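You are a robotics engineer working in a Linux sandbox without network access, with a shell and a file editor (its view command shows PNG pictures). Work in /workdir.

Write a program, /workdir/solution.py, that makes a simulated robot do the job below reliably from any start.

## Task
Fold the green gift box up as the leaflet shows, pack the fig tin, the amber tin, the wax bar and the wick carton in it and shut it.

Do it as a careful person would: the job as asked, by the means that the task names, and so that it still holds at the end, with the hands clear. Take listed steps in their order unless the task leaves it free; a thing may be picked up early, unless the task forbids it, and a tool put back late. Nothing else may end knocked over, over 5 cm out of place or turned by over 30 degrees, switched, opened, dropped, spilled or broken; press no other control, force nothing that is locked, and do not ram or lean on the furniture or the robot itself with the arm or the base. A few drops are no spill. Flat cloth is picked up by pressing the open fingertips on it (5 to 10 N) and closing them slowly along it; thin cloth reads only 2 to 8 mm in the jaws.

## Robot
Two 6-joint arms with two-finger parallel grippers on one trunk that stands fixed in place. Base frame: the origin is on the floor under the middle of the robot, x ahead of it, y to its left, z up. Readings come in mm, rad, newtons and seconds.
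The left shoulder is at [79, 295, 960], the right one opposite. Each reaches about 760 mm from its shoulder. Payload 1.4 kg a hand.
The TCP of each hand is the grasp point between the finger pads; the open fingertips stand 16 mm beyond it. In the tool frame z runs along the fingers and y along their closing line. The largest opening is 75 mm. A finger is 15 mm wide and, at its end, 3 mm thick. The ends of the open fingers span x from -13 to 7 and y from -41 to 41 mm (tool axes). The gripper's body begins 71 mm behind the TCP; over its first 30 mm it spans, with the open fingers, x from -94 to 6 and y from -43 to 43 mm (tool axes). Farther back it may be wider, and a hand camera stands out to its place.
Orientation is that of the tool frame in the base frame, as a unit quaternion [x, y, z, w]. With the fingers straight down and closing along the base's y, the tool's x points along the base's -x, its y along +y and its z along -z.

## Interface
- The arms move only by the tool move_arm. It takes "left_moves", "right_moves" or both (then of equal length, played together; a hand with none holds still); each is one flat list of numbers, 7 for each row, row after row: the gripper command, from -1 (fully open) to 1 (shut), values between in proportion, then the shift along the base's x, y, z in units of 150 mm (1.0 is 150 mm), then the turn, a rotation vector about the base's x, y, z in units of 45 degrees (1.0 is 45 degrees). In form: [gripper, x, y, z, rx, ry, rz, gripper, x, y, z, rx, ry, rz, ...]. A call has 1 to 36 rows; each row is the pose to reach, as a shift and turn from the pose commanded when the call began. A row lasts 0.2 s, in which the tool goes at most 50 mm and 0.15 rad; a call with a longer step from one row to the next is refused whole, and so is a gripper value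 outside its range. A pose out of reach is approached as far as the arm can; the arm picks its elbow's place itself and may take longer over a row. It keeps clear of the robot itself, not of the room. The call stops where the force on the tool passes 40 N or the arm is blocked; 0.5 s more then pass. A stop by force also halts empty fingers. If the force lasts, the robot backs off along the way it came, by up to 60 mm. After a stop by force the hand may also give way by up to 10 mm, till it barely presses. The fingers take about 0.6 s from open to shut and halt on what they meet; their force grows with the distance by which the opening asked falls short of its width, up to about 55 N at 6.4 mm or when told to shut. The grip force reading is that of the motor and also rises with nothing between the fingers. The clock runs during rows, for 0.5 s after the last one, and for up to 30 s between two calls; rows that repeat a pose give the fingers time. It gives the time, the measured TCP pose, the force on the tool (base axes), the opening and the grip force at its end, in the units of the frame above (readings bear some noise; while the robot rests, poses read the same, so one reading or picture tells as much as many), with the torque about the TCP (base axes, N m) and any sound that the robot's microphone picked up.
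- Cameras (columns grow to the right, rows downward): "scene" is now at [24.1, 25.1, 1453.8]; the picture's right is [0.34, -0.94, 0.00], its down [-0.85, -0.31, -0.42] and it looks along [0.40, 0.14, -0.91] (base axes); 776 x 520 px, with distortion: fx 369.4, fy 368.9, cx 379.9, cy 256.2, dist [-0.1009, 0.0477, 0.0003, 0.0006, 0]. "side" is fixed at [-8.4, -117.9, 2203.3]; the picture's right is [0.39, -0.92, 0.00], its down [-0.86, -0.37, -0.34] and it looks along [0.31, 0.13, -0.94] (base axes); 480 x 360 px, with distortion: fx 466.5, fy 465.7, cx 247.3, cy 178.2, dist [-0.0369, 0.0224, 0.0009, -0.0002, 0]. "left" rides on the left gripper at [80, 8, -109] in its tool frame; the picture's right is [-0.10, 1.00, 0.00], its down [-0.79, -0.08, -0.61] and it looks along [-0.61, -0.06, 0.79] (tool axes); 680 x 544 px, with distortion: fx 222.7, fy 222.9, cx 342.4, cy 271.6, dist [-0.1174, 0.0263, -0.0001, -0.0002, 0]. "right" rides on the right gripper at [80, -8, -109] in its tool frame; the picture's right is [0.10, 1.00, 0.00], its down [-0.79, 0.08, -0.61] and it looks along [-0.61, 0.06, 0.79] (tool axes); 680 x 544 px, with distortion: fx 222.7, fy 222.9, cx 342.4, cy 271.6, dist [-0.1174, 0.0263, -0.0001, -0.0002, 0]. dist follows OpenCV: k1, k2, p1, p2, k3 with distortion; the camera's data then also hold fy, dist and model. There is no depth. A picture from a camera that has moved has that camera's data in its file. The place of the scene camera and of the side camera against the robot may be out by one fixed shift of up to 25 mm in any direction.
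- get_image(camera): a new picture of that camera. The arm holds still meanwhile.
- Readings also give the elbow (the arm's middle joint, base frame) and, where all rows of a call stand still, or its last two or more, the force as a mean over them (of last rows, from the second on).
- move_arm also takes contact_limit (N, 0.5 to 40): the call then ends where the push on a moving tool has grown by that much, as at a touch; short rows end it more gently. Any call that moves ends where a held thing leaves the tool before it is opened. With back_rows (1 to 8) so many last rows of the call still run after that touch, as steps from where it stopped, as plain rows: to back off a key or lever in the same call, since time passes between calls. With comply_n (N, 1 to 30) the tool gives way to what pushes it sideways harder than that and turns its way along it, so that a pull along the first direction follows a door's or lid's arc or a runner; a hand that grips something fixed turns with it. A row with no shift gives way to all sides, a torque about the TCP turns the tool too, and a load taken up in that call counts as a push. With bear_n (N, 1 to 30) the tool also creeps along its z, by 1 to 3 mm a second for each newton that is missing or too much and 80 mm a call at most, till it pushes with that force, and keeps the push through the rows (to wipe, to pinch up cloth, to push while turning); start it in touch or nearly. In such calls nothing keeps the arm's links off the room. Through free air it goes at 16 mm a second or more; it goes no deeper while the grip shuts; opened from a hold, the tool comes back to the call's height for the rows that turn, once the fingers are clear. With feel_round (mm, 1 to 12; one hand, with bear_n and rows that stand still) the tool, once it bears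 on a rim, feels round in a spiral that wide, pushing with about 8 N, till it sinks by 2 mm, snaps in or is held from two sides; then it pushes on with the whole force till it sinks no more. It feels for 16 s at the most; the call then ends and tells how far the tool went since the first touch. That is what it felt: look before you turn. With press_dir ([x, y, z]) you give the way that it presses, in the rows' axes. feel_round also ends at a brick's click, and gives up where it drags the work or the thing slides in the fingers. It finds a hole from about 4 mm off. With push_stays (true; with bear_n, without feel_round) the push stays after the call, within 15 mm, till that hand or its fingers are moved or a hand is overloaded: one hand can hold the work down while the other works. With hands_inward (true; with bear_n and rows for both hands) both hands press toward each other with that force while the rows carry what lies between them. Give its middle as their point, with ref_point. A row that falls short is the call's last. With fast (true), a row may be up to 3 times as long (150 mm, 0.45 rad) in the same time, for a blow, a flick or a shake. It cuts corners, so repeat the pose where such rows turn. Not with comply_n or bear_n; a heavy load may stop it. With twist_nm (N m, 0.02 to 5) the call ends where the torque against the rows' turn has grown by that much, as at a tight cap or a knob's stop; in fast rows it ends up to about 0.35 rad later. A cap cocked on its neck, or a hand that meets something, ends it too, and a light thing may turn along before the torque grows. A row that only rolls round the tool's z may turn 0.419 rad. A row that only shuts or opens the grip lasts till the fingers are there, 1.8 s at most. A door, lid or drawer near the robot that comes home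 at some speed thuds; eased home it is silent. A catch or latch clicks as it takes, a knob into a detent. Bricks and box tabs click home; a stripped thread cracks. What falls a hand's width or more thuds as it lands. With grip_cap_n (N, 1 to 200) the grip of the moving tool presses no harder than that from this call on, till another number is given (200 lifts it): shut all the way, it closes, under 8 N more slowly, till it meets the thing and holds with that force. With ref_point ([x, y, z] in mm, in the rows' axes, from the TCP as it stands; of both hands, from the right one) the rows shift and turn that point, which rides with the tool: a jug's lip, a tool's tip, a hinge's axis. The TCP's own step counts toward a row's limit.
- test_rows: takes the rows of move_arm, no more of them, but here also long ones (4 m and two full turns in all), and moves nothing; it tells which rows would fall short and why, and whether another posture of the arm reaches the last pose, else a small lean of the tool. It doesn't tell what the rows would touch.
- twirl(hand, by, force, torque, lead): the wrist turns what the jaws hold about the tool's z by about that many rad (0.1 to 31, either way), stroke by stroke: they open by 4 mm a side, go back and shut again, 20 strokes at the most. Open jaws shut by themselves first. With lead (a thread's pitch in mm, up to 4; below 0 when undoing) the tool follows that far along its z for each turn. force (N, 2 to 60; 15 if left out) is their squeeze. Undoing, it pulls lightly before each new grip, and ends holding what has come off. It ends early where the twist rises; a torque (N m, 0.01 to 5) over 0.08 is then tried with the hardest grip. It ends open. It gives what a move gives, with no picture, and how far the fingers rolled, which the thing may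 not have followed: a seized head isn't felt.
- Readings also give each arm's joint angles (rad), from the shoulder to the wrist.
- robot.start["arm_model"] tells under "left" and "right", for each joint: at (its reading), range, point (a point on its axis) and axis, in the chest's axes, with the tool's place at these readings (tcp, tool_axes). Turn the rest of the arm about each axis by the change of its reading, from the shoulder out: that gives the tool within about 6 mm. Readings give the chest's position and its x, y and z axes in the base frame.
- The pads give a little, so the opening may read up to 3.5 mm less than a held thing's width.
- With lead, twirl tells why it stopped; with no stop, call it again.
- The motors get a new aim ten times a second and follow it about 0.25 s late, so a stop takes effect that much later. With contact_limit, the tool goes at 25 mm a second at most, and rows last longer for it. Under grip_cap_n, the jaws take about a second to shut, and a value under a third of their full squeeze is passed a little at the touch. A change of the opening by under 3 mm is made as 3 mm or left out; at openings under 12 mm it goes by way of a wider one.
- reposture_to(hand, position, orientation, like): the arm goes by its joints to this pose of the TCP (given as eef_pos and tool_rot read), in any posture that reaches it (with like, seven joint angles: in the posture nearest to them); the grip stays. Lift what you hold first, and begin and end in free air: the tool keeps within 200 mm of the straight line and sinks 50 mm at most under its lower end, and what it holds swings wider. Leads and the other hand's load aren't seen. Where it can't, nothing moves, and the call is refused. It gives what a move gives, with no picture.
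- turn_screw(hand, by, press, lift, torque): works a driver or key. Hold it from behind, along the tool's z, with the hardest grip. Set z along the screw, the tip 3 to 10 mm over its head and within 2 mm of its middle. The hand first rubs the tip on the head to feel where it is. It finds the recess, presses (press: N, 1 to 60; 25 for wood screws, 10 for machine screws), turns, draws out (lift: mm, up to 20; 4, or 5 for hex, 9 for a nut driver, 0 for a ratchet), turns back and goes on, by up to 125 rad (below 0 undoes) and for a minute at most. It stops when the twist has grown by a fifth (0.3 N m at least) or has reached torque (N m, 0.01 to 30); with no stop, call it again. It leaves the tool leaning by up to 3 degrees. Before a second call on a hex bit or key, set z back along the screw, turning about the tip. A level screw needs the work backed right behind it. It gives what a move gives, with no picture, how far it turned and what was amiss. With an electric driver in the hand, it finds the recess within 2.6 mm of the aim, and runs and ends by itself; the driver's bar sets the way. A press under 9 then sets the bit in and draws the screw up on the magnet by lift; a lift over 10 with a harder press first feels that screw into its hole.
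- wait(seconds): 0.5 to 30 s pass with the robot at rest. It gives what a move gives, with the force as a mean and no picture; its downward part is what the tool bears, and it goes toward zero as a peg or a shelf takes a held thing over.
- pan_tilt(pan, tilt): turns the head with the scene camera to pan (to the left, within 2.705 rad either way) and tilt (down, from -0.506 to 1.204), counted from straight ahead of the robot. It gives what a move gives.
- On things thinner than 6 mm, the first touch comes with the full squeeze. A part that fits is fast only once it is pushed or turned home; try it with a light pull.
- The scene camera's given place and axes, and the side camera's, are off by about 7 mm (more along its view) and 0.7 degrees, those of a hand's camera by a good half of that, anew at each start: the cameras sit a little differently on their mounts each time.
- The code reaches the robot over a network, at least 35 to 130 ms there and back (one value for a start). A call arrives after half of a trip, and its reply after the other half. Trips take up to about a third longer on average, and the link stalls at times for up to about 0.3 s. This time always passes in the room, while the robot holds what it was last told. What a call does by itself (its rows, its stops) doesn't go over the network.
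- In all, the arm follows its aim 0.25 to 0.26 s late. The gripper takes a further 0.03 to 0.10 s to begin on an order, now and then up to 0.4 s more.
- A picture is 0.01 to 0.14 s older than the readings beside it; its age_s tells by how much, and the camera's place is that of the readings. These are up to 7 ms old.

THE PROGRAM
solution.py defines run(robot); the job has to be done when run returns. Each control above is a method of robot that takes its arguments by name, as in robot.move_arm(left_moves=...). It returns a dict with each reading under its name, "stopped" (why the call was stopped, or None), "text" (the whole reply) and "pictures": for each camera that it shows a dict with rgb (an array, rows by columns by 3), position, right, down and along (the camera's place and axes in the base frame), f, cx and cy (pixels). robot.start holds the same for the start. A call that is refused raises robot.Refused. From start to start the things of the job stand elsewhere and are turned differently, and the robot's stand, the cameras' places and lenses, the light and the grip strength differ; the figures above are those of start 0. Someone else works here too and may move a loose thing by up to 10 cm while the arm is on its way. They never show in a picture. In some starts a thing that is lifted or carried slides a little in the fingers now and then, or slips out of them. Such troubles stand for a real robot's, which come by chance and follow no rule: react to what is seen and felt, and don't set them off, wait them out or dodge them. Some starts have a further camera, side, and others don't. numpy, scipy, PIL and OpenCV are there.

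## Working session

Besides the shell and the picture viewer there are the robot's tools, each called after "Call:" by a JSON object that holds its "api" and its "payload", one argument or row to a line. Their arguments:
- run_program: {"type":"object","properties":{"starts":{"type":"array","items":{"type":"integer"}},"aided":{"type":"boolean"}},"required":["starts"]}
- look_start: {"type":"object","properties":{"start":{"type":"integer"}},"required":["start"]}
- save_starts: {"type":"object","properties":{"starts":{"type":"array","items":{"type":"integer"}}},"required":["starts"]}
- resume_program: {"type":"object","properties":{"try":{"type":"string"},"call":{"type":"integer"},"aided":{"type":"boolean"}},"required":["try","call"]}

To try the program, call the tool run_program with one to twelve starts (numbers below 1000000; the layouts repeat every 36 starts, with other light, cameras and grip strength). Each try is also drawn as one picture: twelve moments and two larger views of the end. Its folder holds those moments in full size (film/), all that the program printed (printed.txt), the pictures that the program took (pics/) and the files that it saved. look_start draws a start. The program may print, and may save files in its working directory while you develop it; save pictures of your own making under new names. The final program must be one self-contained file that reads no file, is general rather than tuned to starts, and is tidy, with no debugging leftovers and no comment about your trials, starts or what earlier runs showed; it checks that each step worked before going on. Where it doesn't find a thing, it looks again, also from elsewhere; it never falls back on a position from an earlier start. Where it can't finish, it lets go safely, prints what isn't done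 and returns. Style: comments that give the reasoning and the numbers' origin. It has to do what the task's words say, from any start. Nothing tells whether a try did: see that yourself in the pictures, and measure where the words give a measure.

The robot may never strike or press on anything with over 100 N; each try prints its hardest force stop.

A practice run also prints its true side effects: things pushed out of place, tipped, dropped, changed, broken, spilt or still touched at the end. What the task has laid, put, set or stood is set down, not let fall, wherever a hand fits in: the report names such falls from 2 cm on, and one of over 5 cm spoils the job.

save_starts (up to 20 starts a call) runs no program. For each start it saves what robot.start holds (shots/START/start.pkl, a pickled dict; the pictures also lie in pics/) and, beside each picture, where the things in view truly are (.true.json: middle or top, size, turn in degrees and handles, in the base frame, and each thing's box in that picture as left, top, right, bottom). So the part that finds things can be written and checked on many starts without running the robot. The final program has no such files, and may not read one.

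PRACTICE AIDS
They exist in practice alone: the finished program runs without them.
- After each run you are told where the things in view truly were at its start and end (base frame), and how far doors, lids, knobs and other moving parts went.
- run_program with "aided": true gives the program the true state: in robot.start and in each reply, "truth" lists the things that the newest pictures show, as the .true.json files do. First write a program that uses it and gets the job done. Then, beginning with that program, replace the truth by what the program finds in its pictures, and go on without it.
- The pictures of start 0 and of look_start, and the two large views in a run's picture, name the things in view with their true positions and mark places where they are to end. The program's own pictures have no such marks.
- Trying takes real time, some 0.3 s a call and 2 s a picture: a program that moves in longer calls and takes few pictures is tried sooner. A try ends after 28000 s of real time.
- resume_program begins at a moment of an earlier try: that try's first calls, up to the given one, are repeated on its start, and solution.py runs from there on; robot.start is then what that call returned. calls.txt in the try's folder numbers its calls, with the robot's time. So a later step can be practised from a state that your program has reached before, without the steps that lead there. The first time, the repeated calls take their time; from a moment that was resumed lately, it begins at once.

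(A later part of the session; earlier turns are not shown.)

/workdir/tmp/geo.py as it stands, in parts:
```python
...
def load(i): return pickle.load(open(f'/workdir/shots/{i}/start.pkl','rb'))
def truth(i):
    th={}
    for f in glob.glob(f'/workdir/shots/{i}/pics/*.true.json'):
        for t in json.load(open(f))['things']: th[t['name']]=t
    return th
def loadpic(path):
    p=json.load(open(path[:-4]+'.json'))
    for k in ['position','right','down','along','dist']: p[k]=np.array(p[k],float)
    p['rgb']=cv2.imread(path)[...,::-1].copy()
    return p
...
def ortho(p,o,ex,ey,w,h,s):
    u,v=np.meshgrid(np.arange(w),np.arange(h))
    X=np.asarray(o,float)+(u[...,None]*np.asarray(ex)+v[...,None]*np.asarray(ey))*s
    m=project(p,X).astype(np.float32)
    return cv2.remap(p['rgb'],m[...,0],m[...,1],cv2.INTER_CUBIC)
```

```bash
cd /workdir; ls runs/003_start3 runs/003_start3/*/; cat runs/003_start3/calls.txt | cut -c1-200; grep -E "^GO|eef_pos|tool_rot|short|stop|allow" runs/003_start3/printed.txt | cut -c1-200 | head -100; head -40 runs/003_start3/printed.txt
```

```text
runs/003_start3:
calls.txt
film
film.png
pics
printed.txt
solution.py

runs/003_start3/film/:
00_0s.png
01_0s.png
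02_7s.png
03_7s.png
04_14s.png
05_14s.png
06_22s.png
07_22s.png
08_22s.png
09_22s.png
10_24s.png
11_24s.png

runs/003_start3/pics/:
000_left.json
000_left.png
000_right.json
000_right.png
000_scene.json
000_scene.png
000_side.json
000_side.png
002_left.json
002_left.png
004_left.json
004_left.png
007_left.json
007_left.png
009_left.json
009_left.png
013_right.json
013_right.png
015_right.json
015_right.png
017_right.json
017_right.png
019_right.json
019_right.png
021_right.json
021_right.png
024_scene.json
024_scene.png
1 2.4 s move_arm
2 2.4 s get_image
3 4.4 s move_arm
4 4.4 s get_image
5 6.6 s move_arm
6 6.6 s get_image
7 8.4 s move_arm
8 8.4 s get_image
9 11.4 s move_arm
10 14.1 s move_arm
11 14.2 s get_image
12 15.7 s move_arm
13 15.8 s get_image
14 16.9 s move_arm
15 17.0 s get_image
16 17.7 s move_arm
17 17.8 s get_image
18 18.5 s move_arm
19 18.6 s get_image
20 22.4 s move_arm
21 22.4 s get_image
22 22.4 s test_rows
23 24.0 s wait
GO left [450, 330, 960]
left_eef_pos: [448.4, 331.9, 959.0]
left_tool_rot: [0.002, 0.957, -0.001, 0.291]
right_eef_pos: [315.3, -237.4, 1022.4]
right_tool_rot: [0.0, 1.0, 0.004, 0.002]
left joints allow a turn about the tool's z of: [1.92, -2.094]
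['stopped', 'text', 't', 'left_eef_pos', 'left_tool_rot', 'left_ft_force', 'left_mean force', 'left_wrist_torque', 'left_grip_width', 'left_grip_force', 'left_joint angles', 'left_elbow', 'right_eef_p
['stopped', 'text', 'taken', 'truth', 'pictures']
GO left [590, 350, 960]
left_eef_pos: [584.3, 347.7, 958.6]
left_tool_rot: [0.003, 0.857, 0.004, 0.516]
right_eef_pos: [315.3, -237.4, 1022.4]
right_tool_rot: [0.0, 1.0, 0.004, 0.002]
left joints allow a turn about the tool's z of: [1.92, -2.094]
['stopped', 'text', 't', 'left_eef_pos', 'left_tool_rot', 'left_ft_force', 'left_mean force', 'left_wrist_torque', 'left_grip_width', 'left_grip_force', 'left_joint angles', 'left_elbow', 'right_eef_p
['stopped', 'text', 'taken', 'truth', 'pictures']
GO left [590, 170, 960]
left_eef_pos: [588.4, 168.7, 960.5]
left_tool_rot: [0.006, 0.851, -0.002, 0.525]
right_eef_pos: [315.3, -237.4, 1022.4]
right_tool_rot: [0.0, 1.0, 0.004, 0.002]
left joints allow a turn about the tool's z of: [2.269, -1.92]
['stopped', 'text', 't', 'left_eef_pos', 'left_tool_rot', 'left_ft_force', 'left_mean force', 'left_wrist_torque', 'left_grip_width', 'left_grip_force', 'left_joint angles', 'left_elbow', 'right_eef_p
['stopped', 'text', 'taken', 'truth', 'pictures']
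GO left [620, 260, 900]
left_eef_pos: [621.7, 257.5, 909.0]
left_tool_rot: [-0.002, 0.85, 0.001, 0.526]
right_eef_pos: [315.3, -237.3, 1022.4]
right_tool_rot: [0.0, 1.0, 0.004, 0.002]
left joints allow a turn about the tool's z of: [2.094, -1.92]
['stopped', 'text', 't', 'left_eef_pos', 'left_tool_rot', 'left_ft_force', 'left_mean force', 'left_wrist_torque', 'left_grip_width', 'left_grip_force', 'left_joint angles', 'left_elbow', 'right_eef_p
['stopped', 'text', 'taken', 'truth', 'pictures']
GO left [350, 330, 960]
left_eef_pos: [347.2, 327.9, 953.9]
left_tool_rot: [0.001, 1.0, -0.002, -0.01]
right_eef_pos: [315.3, -237.4, 1022.4]
right_tool_rot: [0.0, 1.0, 0.004, 0.002]
left joints allow a turn about the tool's z of: [2.094, -2.269]
['stopped', 'text', 't', 'left_eef_pos', 'left_tool_rot', 'left_ft_force', 'left_mean force', 'left_wrist_torque', 'left_grip_width', 'left_grip_force', 'left_joint angles', 'left_elbow', 'right_eef_p
GO right [380, -108, 830]
left_eef_pos: [347.3, 328.1, 954.1]
left_tool_rot: [0.001, 1.0, -0.002, -0.01]
right_eef_pos: [377.5, -111.7, 833.2]
right_tool_rot: [-0.002, 1.0, 0.004, -0.001]
right joints allow a turn about the tool's z of: [1.571, -2.618]
['stopped', 'text', 't', 'left_eef_pos', 'left_tool_rot', 'left_ft_force', 'left_mean force', 'left_wrist_torque', 'left_grip_width', 'left_grip_force', 'left_joint angles', 'left_elbow', 'right_eef_p
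['stopped', 'text', 'taken', 'truth', 'pictures']
GO right [450, -108, 830]
left_eef_pos: [347.4, 328.1, 954.2]
left_tool_rot: [0.001, 1.0, -0.002, -0.01]
right_eef_pos: [449.2, -105.2, 832.6]
right_tool_rot: [0.0, 1.0, 0.005, 0.003]
right joints allow a turn about the tool's z of: [1.571, -2.443]
['stopped', 'text', 't', 'left_eef_pos', 'left_tool_rot', 'left_ft_force', 'left_mean force', 'left_wrist_torque', 'left_grip_width', 'left_grip_force', 'left_joint angles', 'left_elbow', 'right_eef_p
['stopped', 'text', 'taken', 'truth', 'pictures']
GO right [520, -108, 830]
left_eef_pos: [347.5, 328.2, 954.3]
left_tool_rot: [0.001, 1.0, -0.002, -0.01]
right_eef_pos: [513.6, -100.7, 832.0]
right_tool_rot: [0.001, 1.0, 0.012, 0.024]
right hand out of reach, approached as far as the arm can: row 3 (row 3: joint 4 at its end (1 is at the shoulder); short by 16.0 mm and 0.0 rad)
right joints allow a turn about the tool's z of: [1.571, -0.175]
['stopped', 'text', 't', 'left_eef_pos', 'left_tool_rot', 'left_ft_force', 'left_wrist_torque', 'left_grip_width', 'left_grip_force', 'left_joint angles', 'left_elbow', 'right_eef_pos', 'right_tool_ro
['stopped', 'text', 'taken', 'truth', 'pictures']
GO right [590, -108, 830]
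left_eef_pos: [347.5, 328.2, 954.4]
left_tool_rot: [0.001, 1.0, -0.002, -0.01]
right_eef_pos: [510.8, -102.0, 826.9]
right_tool_rot: [0.0, 1.0, 0.01, 0.015]
right hand out of reach, approached as far as the arm can: row 1 (row 1: joint 4 at its end (1 is at the shoulder); short by 23.0 mm and 0.0 rad)
right joints allow a turn about the tool's z of: [1.571, -0.175]
['stopped', 'text', 't', 'left_eef_pos', 'left_tool_rot', 'left_ft_force', 'left_wrist_torque', 'left_grip_width', 'left_grip_force', 'left_joint angles', 'left_elbow', 'right_eef_pos', 'right_tool_ro
['stopped', 'text', 'taken', 'truth', 'pictures']
GO right [660, -108, 830]
left_eef_pos: [347.5, 328.2, 954.4]
left_tool_rot: [0.001, 1.0, -0.002, -0.01]
right_eef_pos: [508.0, -104.4, 821.9]
right_tool_rot: [0.001, 1.0, 0.005, 0.005]
right hand out of reach, approached as far as the arm can: row 1 (row 1: joint 4 at its end (1 is at the shoulder); short by 22.0 mm and 0.0 rad)
right joints allow a turn about the tool's z of: [1.571, -0.175]
['stopped', 'text', 't', 'left_eef_pos', 'left_tool_rot', 'left_ft_force', 'left_wrist_torque', 'left_grip_width', 'left_grip_force', 'left_joint angles', 'left_elbow', 'right_eef_pos', 'right_tool_ro
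['stopped', 'text', 'taken', 'truth', 'pictures']
GO right [400, -400, 950]
left_eef_pos: [347.5, 328.2, 954.7]
left_tool_rot: [0.001, 1.0, -0.002, -0.009]
right_eef_pos: [249.0, -404.5, 948.6]
right_tool_rot: [0.001, 1.0, -0.003, 0.002]
right joints allow a turn about the tool's z of: [2.618, -1.571]
['stopped', 'text', 't', 'left_eef_pos', 'left_tool_rot', 'left_ft_force', 'left_mean force', 'left_wrist_torque', 'left_grip_width', 'left_grip_force', 'left_joint angles', 'left_elbow', 'right_eef_p
['stopped', 'text', 'taken', 'truth', 'pictures']
left hand would fall short: row 1 (row 1: joint 4 at its end (1 is at the shoulder); short by 2.0 mm and 1.309 rad; no clear posture reaches the last pose from here)
left_eef_pos: [347.6, 328.3, 954.8]
left_tool_rot: [0.001, 1.0, -0.002, -0.009]
right_eef_pos: [248.9, -404.5, 948.6]
right_tool_rot: [0.001, 1.0, -0.003, 0.002]
GO left [450, 330, 960]
t: 2.4
left_eef_pos: [448.4, 331.9, 959.0]
left_tool_rot: [0.002, 0.957, -0.001, 0.291]
left_ft_force: [0.5, 0.9, 0.6]
left_mean force: [0.8, 0.56, 1.01]
left_wrist_torque: [-0.01, 0.04, -0.06]
left_grip_width: 75.2
left_grip_force: 0.1
left_joint angles: [-0.096, 0.091, 0.0, 1.878, 0.585, 1.513, -0.084]
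left_elbow: [104.1, 303.9, 1223.1]
right_eef_pos: [315.3, -237.4, 1022.4]
right_tool_rot: [0.0, 1.0, 0.004, 0.002]
right_ft_force: [1.0, -0.1, 0.4]
right_mean force: [0.1, -0.03, 0.09]
right_wrist_torque: [0.0, 0.0, 0.01]
right_grip_width: 75.2
right_grip_force: 0.0
right_joint angles: [0.202, 0.136, 0.0, 1.511, 1.489, 1.562, 0.202]
right_elbow: [114.9, -289.1, 1222.0]
left joints allow a turn about the tool's z of: [1.92, -2.094]
chest position: [0.1, -0.2, 959.9]
chest axes: [[1.0, 0.0, 0.0], [0.0, 1.0, 0.0], [0.0, 0.0, 1.0]]
head pan, tilt: [-0.126, 0.986]
['stopped', 'text', 't', 'left_eef_pos', 'left_tool_rot', 'left_ft_force', 'left_mean force', 'left_wrist_torque', 'left_grip_width', 'left_grip_force', 'left_joint angles', 'left_elbow', 'right_eef_pos', 'right_tool_rot', 'right_ft_force', 'right_mean force', 'right_wrist_torque', 'right_grip_width', 'right_grip_force', 'right_joint angles', 'right_elbow', "left joints allow a turn about the tool's z of", 'chest position', 'chest axes', 'head pan, tilt', 'truth', 'pictures'] []
taken
['stopped', 'text', 'taken', 'truth', 'pictures']
GO left [590, 350, 960]
t: 4.4
left_eef_pos: [584.3, 347.7, 958.6]
left_tool_rot: [0.003, 0.857, 0.004, 0.516]
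left_ft_force: [-3.3, -1.1, -0.4]
left_mean force: [-3.98, -1.44, -0.31]
left_wrist_torque: [0.04, 0.05, 0.07]
left_grip_width: 75.2
left_grip_force: 0.2
left_joint angles: [-0.117, 0.323, 0.0, 1.895, -0.157, 1.471, -0.065]
left_elbow: [162.9, 312.0, 1210.1]
right_eef_pos: [315.3, -237.4, 1022.4]
right_tool_rot: [0.0, 1.0, 0.004, 0.002]
```

View /workdir/runs/003_start3/film.png

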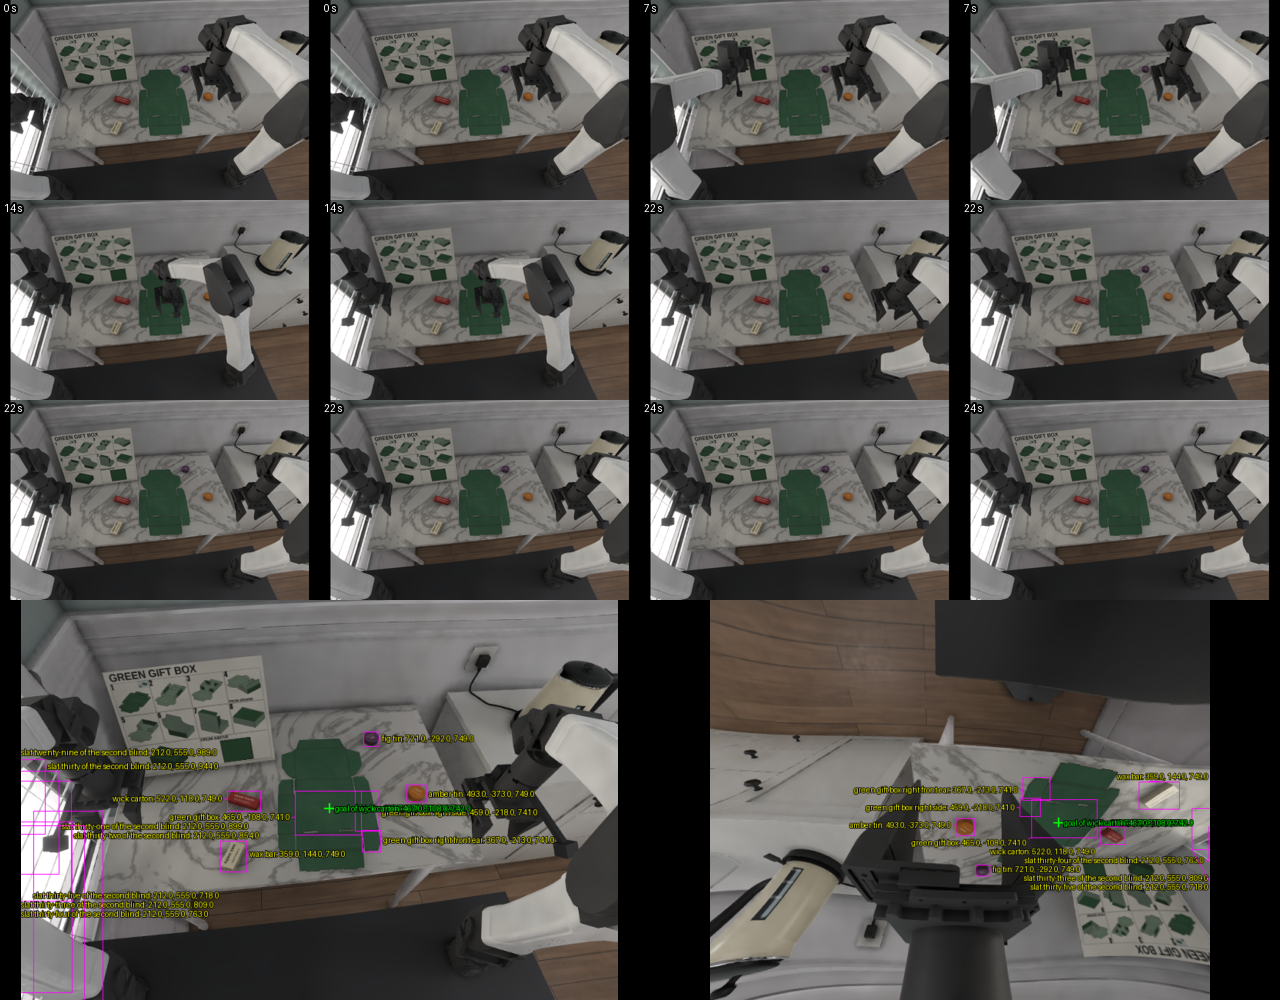

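```bash
cd /workdir; python3 - <<'E'
import sys; sys.path.insert(0,'/workdir/tmp')
from geo import *
ims=[cv2.imread(f'runs/003_start3/pics/{n}.png')[::-1,::-1] for n in ['002_left','004_left','007_left','009_left']]
cv2.imwrite('tmp/a.png',cv2.resize(np.vstack([np.hstack(ims[:2]),np.hstack(ims[2:])]),None,fx=1.4,fy=1.4,interpolation=cv2.INTER_CUBIC))
ims=[cv2.imread(f'runs/003_start3/pics/{n}.png')[::-1,::-1] for n in ['013_right','015_right','017_right','021_right']]
cv2.imwrite('tmp/b.png',cv2.resize(np.vstack([np.hstack(ims[:2]),np.hstack(ims[2:])]),None,fx=1.2,fy=1.2,interpolation=cv2.INTER_CUBIC))
E
```

```text
(no output)
```

View /workdir/tmp/a.png

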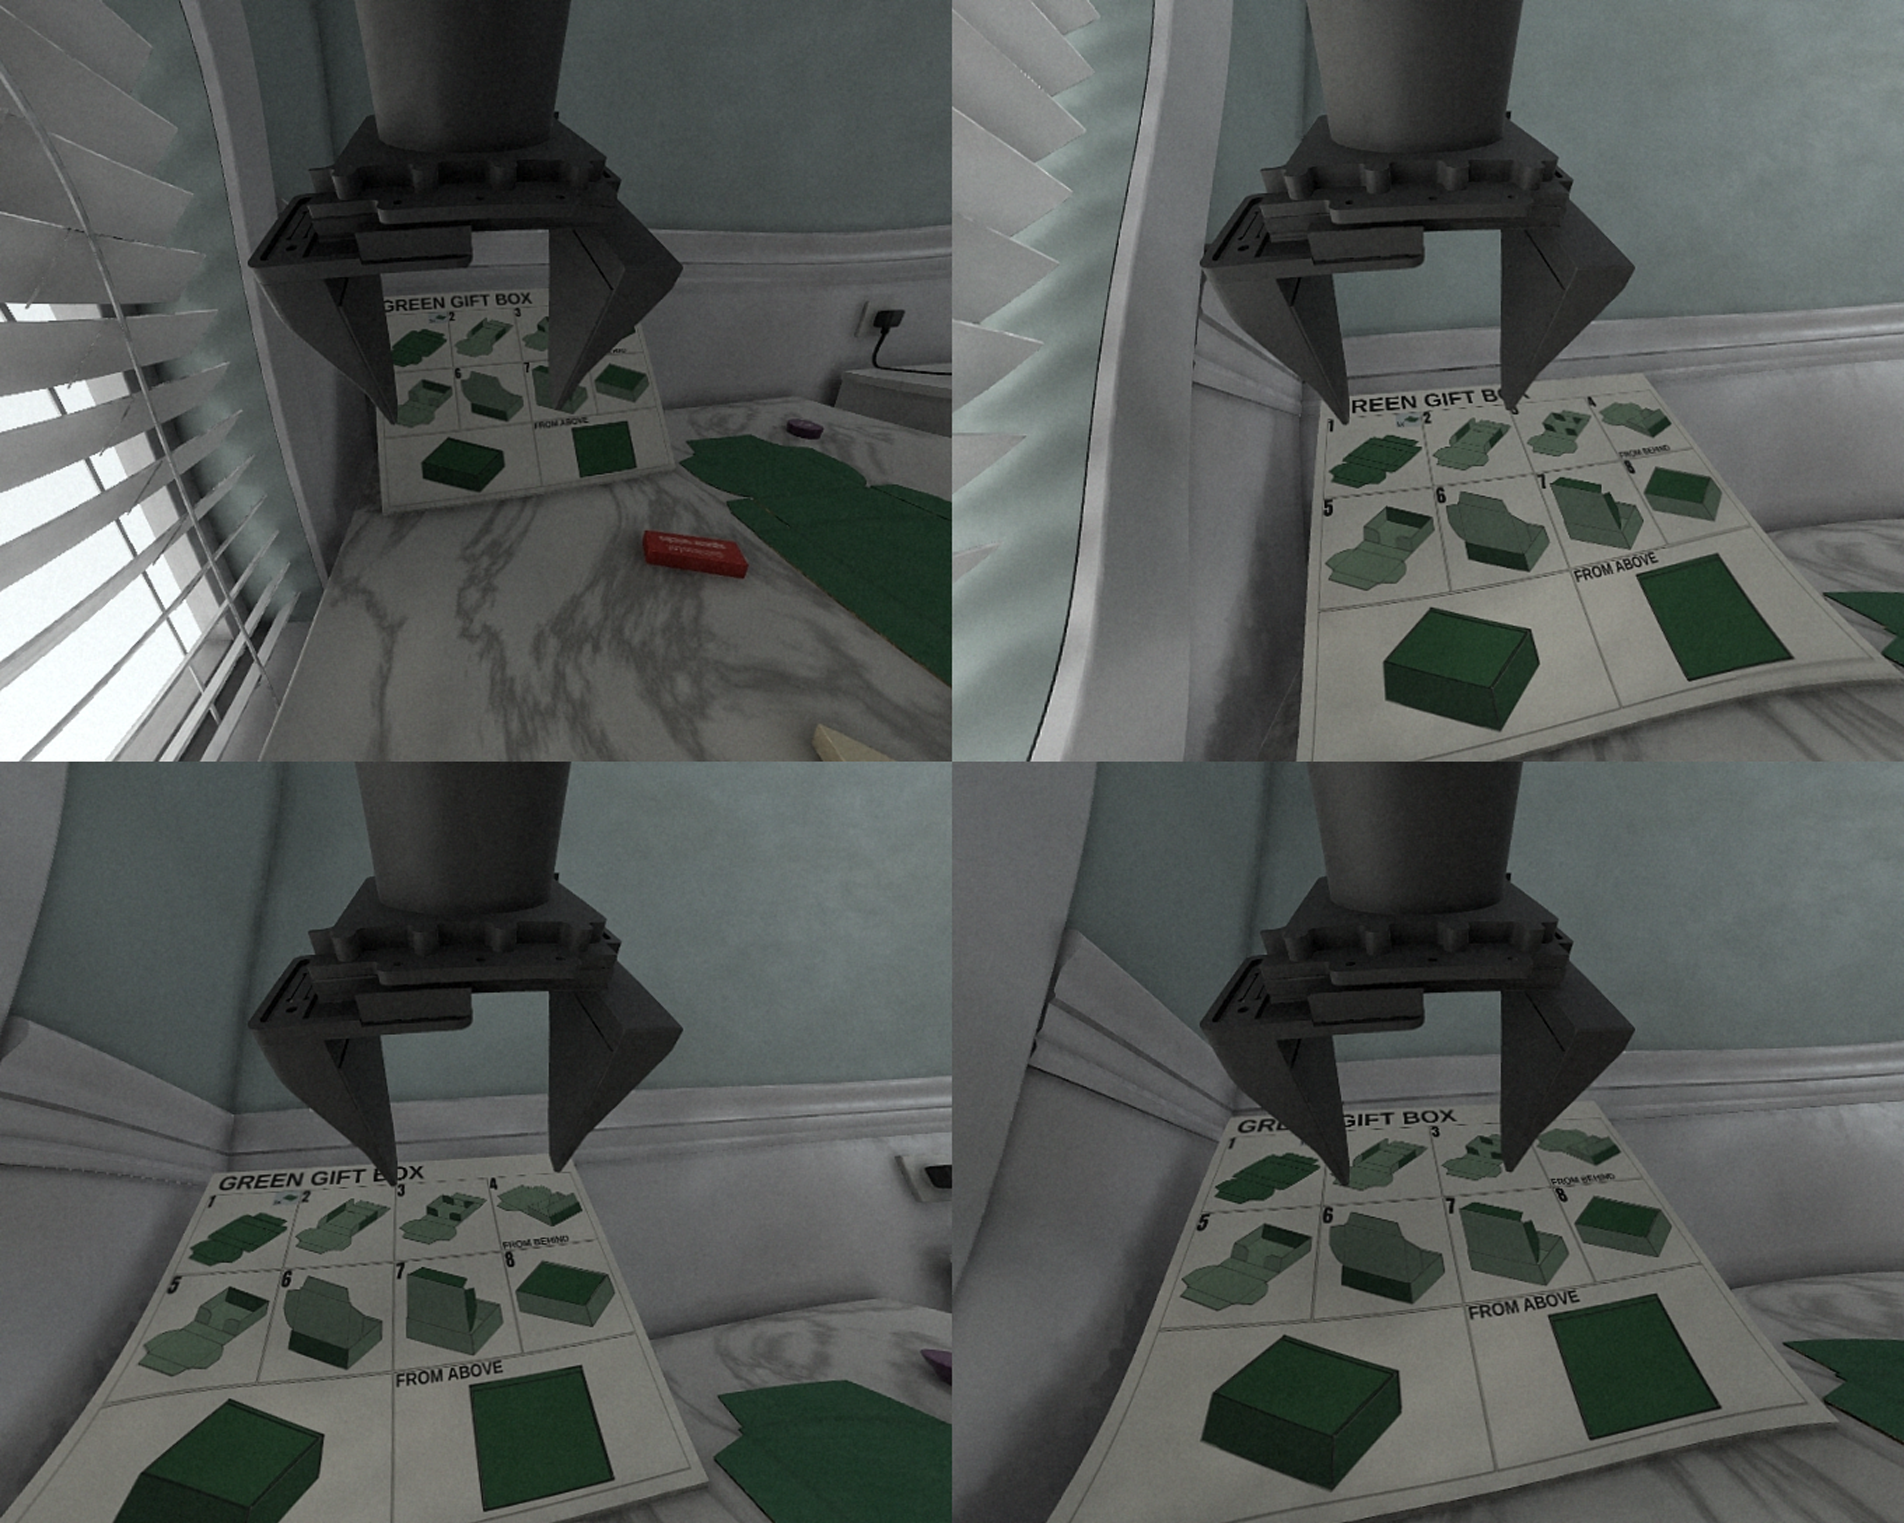

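View /workdir/tmp/b.png

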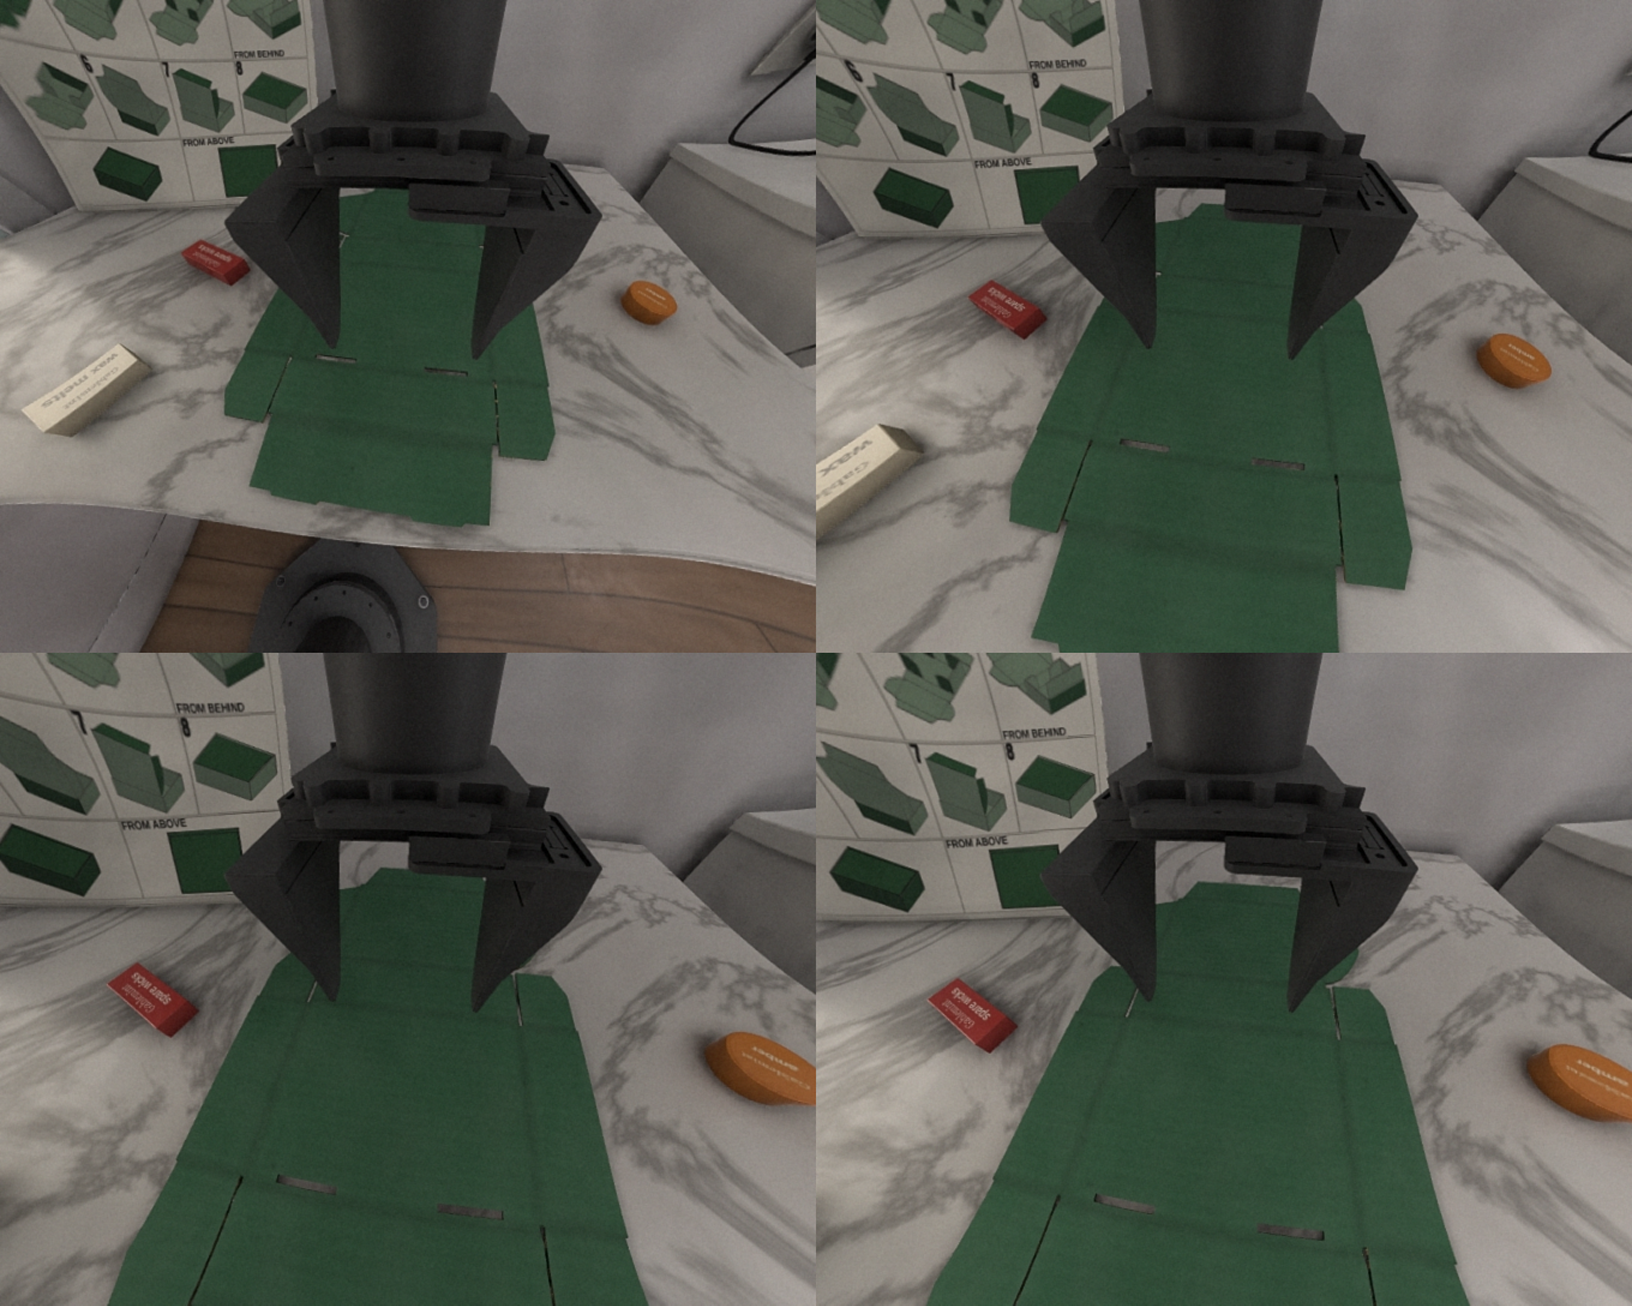

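```bash
cd /workdir; python3 - <<'E'
import sys; sys.path.insert(0,'/workdir/tmp')
from geo import *
im=cv2.imread('runs/003_start3/pics/009_left.png')[::-1,::-1]
im=im[235:540,150:640]
im=np.clip(im.astype(float)*1.8,0,255).astype(np.uint8)
cv2.imwrite('tmp/a.png',cv2.resize(im,None,fx=3.6,fy=3.6,interpolation=cv2.INTER_CUBIC))
outs=[]
for n in ['024_scene','013_right','021_right']:
    p=loadpic(f'runs/003_start3/pics/{n}.png')
    a=np.radians(-3.0); u=np.array([np.cos(a),np.sin(a),0]); v=np.array([-np.sin(a),np.cos(a),0])
    o=np.array([465,-108,741.5])+u*300+v*150
    outs.append(np.clip(ortho(p,o,-v,-u,600,1000,0.5)*1.4,0,255).astype(np.uint8))
cv2.imwrite('tmp/b.png',np.hstack(outs)[...,::-1])
E
```

```text
(no output)
```

View /workdir/tmp/a.png

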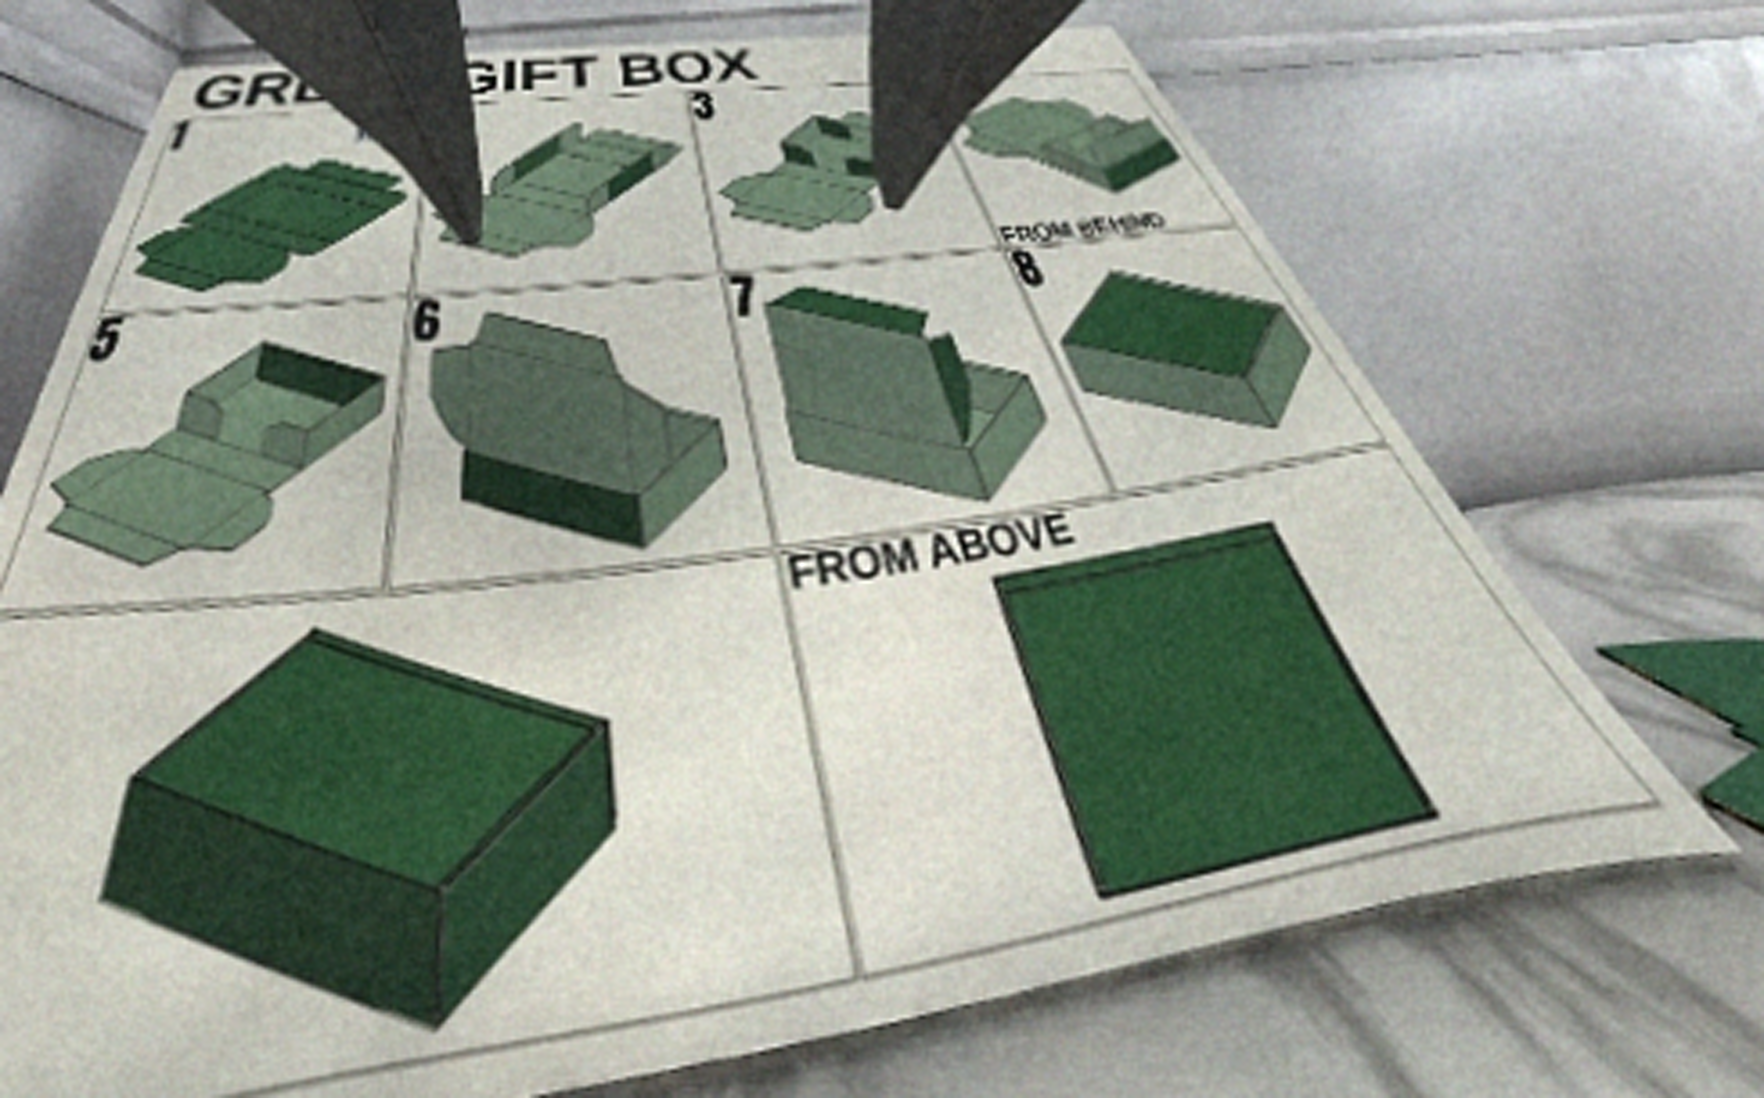

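View /workdir/tmp/b.png

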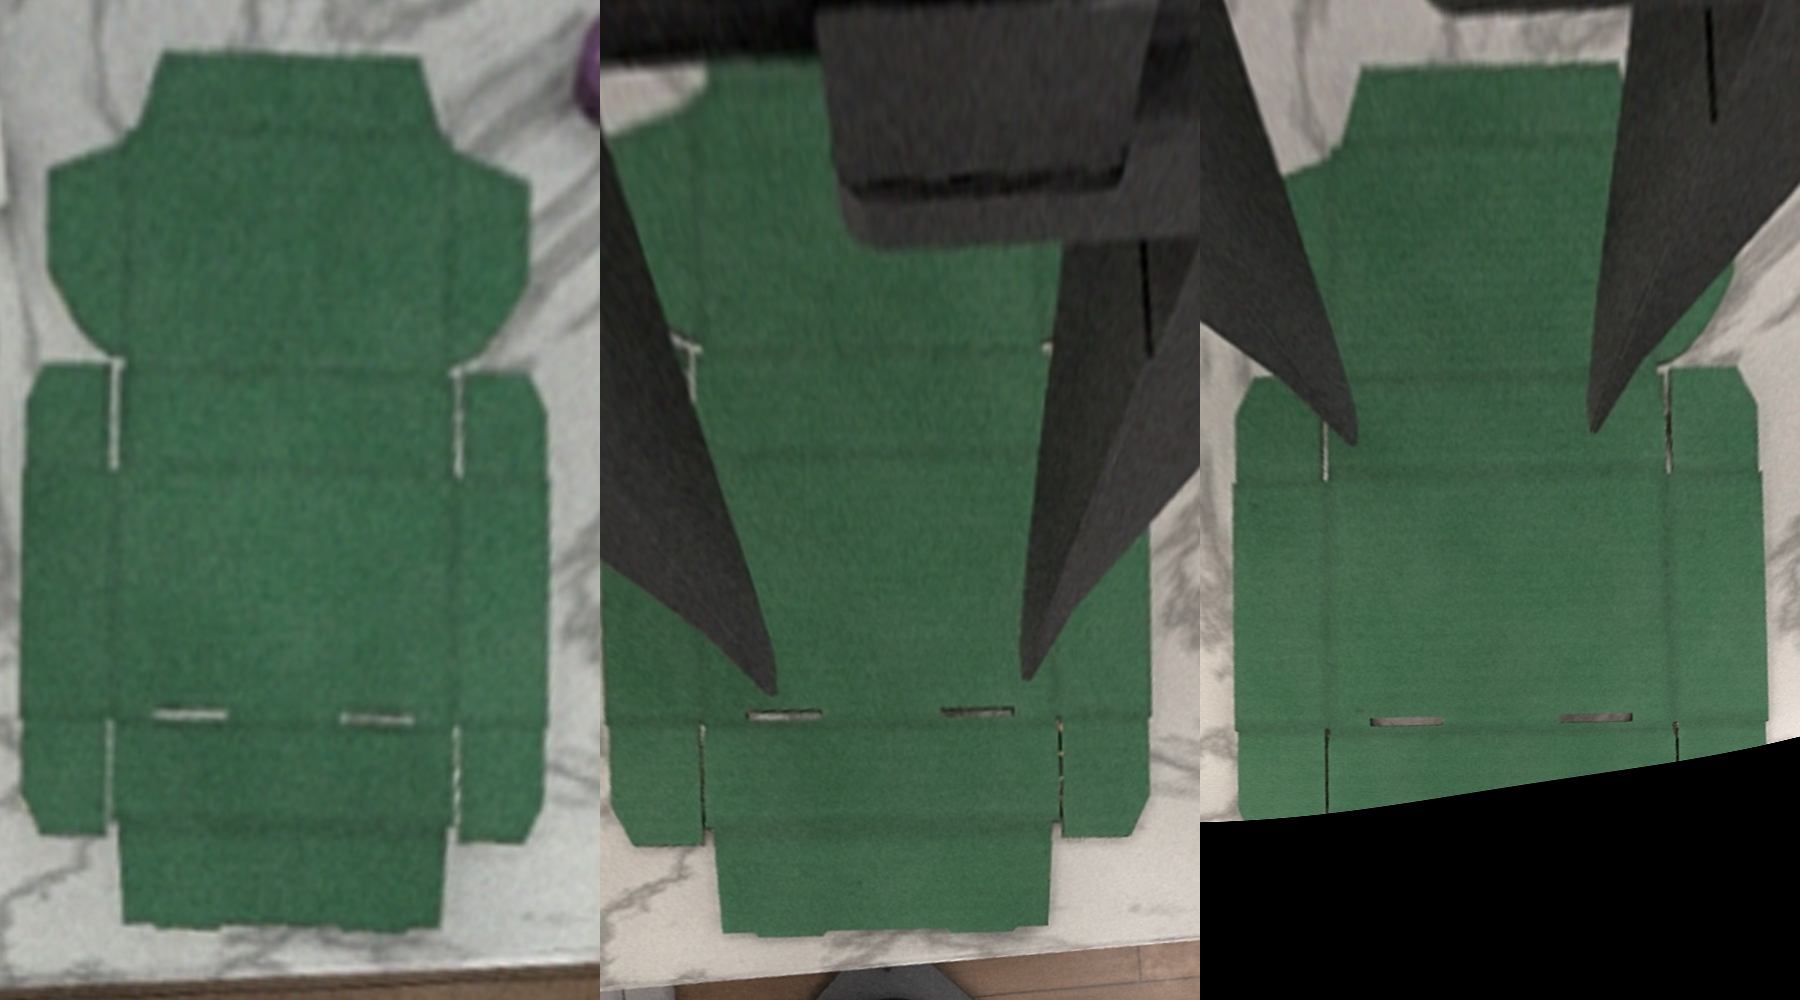

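```bash
cd /workdir; mkdir -p src; cat > tmp/kin0.py <<'E'
import sys; sys.path.insert(0,'/workdir/tmp')
from geo import *
from scipy.spatial.transform import Rotation as Rot
np.set_printoptions(precision=3,suppress=True,linewidth=150)
def fk(m,q):
    R=np.eye(3); t=np.zeros(3); pts=[]; axs=[]
    for i in range(7):
        a=np.array(m['axis'][i]); p=np.array(m['point'][i])
        pts.append(R@p+t); axs.append(R@a)
        if not a.any(): continue
        Ri=Rot.from_rotvec(a/np.linalg.norm(a)*(q[i]-m['at'][i])).as_matrix()
        t=R@(p-Ri@p)+t; R=R@Ri
    return R@np.array(m['tcp'])+t, R@np.array(m['tool_axes']).T, np.array(pts), np.array(axs)
for i in (0,3):
  for h in ('left','right'):
    m=load(i)['arm_model'][h]
    p,R,pts,axs=fk(m,[0,0,0,np.pi/2,0,np.pi/2,0])
    print(h,p);print(R);print(np.hstack([pts,axs]))
E
python3 tmp/kin0.py
```

```text
left [565.326 300.086 280.061]
[[ 0. -0.  1.]
 [-0.  1.  0.]
 [-1. -0.  0.]]
[[ 60.    300.    -40.9     0.      0.     -1.   ]
 [ 80.034 299.964   0.     -0.      1.      0.   ]
 [ 80.034 299.964   0.      0.      0.      0.   ]
 [ 80.064 300.023 263.989  -0.      1.      0.   ]
 [324.984 299.964 324.006  -0.      1.      0.   ]
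 [398.994 300.013 363.527  -0.     -0.      1.   ]
 [434.285 300.04  324.041  -1.     -0.     -0.   ]]
right [ 565.311 -300.03   279.983]
[[ 0. -0.  1.]
 [-0.  1.  0.]
 [-1. -0.  0.]]
[[  60.    -300.     -40.9      0.       0.       1.   ]
 [  79.994 -299.993    0.      -0.       1.       0.   ]
 [  79.994 -299.993    0.       0.       0.       0.   ]
 [  80.001 -299.956  263.96    -0.       1.      -0.   ]
 [ 324.984 -300.021  323.976   -0.       1.      -0.   ]
 [ 398.915 -299.948  363.523    0.       0.      -1.   ]
 [ 434.298 -299.95   324.012    1.       0.       0.   ]]
left [565.329 299.999 280.015]
[[-0. -0.  1.]
 [ 0.  1.  0.]
 [-1.  0.  0.]]
[[ 60.    300.    -40.9     0.      0.     -1.   ]
 [ 79.985 299.935   0.     -0.      1.      0.   ]
 [ 79.985 299.935   0.      0.      0.      0.   ]
 [ 80.067 299.995 264.033  -0.      1.      0.   ]
 [325.026 300.019 323.998  -0.      1.      0.   ]
 [399.026 300.019 363.529   0.      0.      1.   ]
 [434.329 300.005 323.948  -1.     -0.     -0.   ]]
right [ 565.272 -299.998  280.019]
[[-0.  0.  1.]
 [ 0.  1. -0.]
 [-1.  0. -0.]]
[[  60.    -300.     -40.9      0.       0.       1.   ]
 [  80.024 -299.932    0.      -0.       1.       0.   ]
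 [  80.024 -299.932    0.       0.       0.       0.   ]
 [  79.97  -299.932  264.029   -0.       1.      -0.   ]
 [ 324.985 -299.966  324.003   -0.       1.      -0.   ]
 [ 398.965 -299.983  363.479   -0.      -0.      -1.   ]
 [ 434.288 -299.949  323.979    1.      -0.      -0.   ]]
```

```bash
cd /workdir; cat > src/dev0.py <<'E'
import numpy as np, pickle, json, os, cv2
from scipy.spatial.transform import Rotation as Rot
HANDS=('left','right')
DOWN=np.diag([-1.,1,-1])
X,Y,Z=np.eye(3)
def rv(v): return Rot.from_rotvec(v).as_matrix()
def lg(R): return Rot.from_matrix(R).as_rotvec()
def rx(d): return rv(np.radians(d)*X)
def ry(d): return rv(np.radians(d)*Y)
def rz(d): return rv(np.radians(d)*Z)
LOG=open('log.txt','w')
def log(*a): print(*a,file=LOG,flush=True)
np.set_printoptions(precision=1,suppress=True,linewidth=200)
class Bot:
    def __init__(s,robot):
        s.robot=robot; s.r=robot.start; s.truth={}
        s.take(robot.start)
        s.cmd={h:(s.p[h].copy(),s.R[h].copy()) for h in HANDS}
        s.g={h:1-2*min(75,s.r[h+'_grip_width'])/75 for h in HANDS}
        s.n=0
    def take(s,r):
        for t in (r.get('truth') or {}).get('things',[]) if isinstance(r.get('truth'),dict) else (r.get('truth') or []): s.truth[t['name']]=t
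        if 'left_eef_pos' in r:
            s.r=r
            s.p={h:np.array(r[h+'_eef_pos']) for h in HANDS}
            s.R={h:Rot.from_quat(r[h+'_tool_rot']).as_matrix() for h in HANDS}
    def angles(s):
        return ' '.join(''.join(w[0] for w in n.split()[3:])+'=%.0f'%t['now'] for n,t in sorted(s.truth.items()) if n.startswith('green') and 'now' in t)
    def box(s):
        b=s.truth['green gift box']; return np.array(b['centre']),b['yaw']+90
    def pic(s,c):
        r=s.robot.get_image(camera=c); s.take(r); s.n+=1
        log(s.n,'pic',c,s.angles(),s.truth.get('green gift box',{}).get('centre'),s.truth.get('green gift box',{}).get('yaw'))
        return r['pictures'][c]
    def go(s,step=30,turn=0.12,hold=0,**kw):
        ways={h:kw.pop(h) for h in HANDS if h in kw}
        ways={h:(w if isinstance(w,list) else [w]) for h,w in ways.items()}
        seq={h:[] for h in ways}; cur={h:(*s.cmd[h],s.g[h]) for h in ways}
        for k in range(max(len(w) for w in ways.values())):
            n=1; seg={}
            for h,w in ways.items():
                p0,R0,g0=cur[h]; t=w[min(k,len(w)-1)]
                p1=p0 if t[0] is None else np.array(t[0],float); R1=R0 if len(t)<2 or t[1] is None else t[1]; g1=g0 if len(t)<3 else t[2]
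                d=p1-p0; a=lg(R1@R0.T); seg[h]=(p0,R0,d,a,g1); cur[h]=(p1,R1,g1)
                n=max(n,int(np.ceil(np.linalg.norm(d)/step)),int(np.ceil(np.linalg.norm(a)/turn)))
            for h,(p0,R0,d,a,g1) in seg.items():
                seq[h]+=[(p0+d*i/n,rv(a*i/n)@R0,g1) for i in range(1,n+1)]
        for h in seq: seq[h]+=seq[h][-1:]*hold
        N=len(next(iter(seq.values())))
        for a in range(0,N,36):
            args={}
            for h in seq:
                p0,R0=s.cmd[h]; rows=[]
                for p,R,g in seq[h][a:a+36]: rows+=[g,*((p-p0)/150),*(lg(R@R0.T)/(np.pi/4))]
                args[h+'_moves']=[float(x) for x in rows]
            r=s.robot.move_arm(**args,**kw); s.take(r); s.n+=1
            extra=[l for l in r['text'].split('\n') if l.split(':')[0] not in r or l.startswith('sound') or l.startswith('stopped')]
            for h in seq:
                p,R,g=seq[h][a:a+36][-1]; s.cmd[h]=(p,R); s.g[h]=g
                log(s.n,h,'cmd',p,'err',s.p[h]-p,np.degrees(lg(s.R[h]@R.T)),'F',np.array(r.get(h+'_mean force',r[h+'_ft_force'])),'w',r[h+'_grip_width'],r['stopped'] or '',extra or '')
                if r['stopped'] or 'reach' in r['text'] or 'bear_n' in kw: s.cmd[h]=(s.p[h].copy(),s.R[h].copy())
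            if r['stopped']: break
        return r
    def sync(s,h,p,R):
        r=s.robot.reposture_to(hand=h,position=[float(x) for x in p],orientation=[float(x) for x in Rot.from_matrix(R).as_quat()]); s.take(r); s.n+=1
        s.cmd[h]=(np.array(p,float),R)
        log(s.n,h,'sync',np.array(p,float),'err',s.p[h]-p,np.degrees(lg(s.R[h]@R.T)))
        return r
E
cat > tmp/e.py <<'E'
def run(robot):
    b=Bot(robot)
    try: print(os.getcwd(), os.listdir('/workdir')[:3])
    except Exception as e: print('no workdir',e)
    log(type(robot.start['truth']))
    b.go(left=([380,250,880],DOWN),right=([380,-330,880],DOWN))
    for g in (-1,-0.33,0.33,1):
        b.go(left=(None,None,g),right=(None,None,g),hold=3)
        b.pic('left'); b.pic('right')
    # right hand seen by the left camera from the side
    b.go(left=([400,170,900],rz(-90)@ry(-45)@DOWN,-1))
    b.go(right=([400,20,860],DOWN,1))
    b.pic('left'); b.pic('scene')
    b.go(right=([400,0,860],rz(90)@DOWN,1))
    b.pic('left')
    b.go(right=(None,None,-1),hold=3)
    b.pic('left')
    b.go(right=([400,0,860],rz(45)@DOWN,-1))
    b.pic('left')
    b.go(right=([400,20,860],DOWN,-1))
    b.pic('left')
E
cat src/dev0.py tmp/e.py > solution.py
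```

```text
(no output)
```

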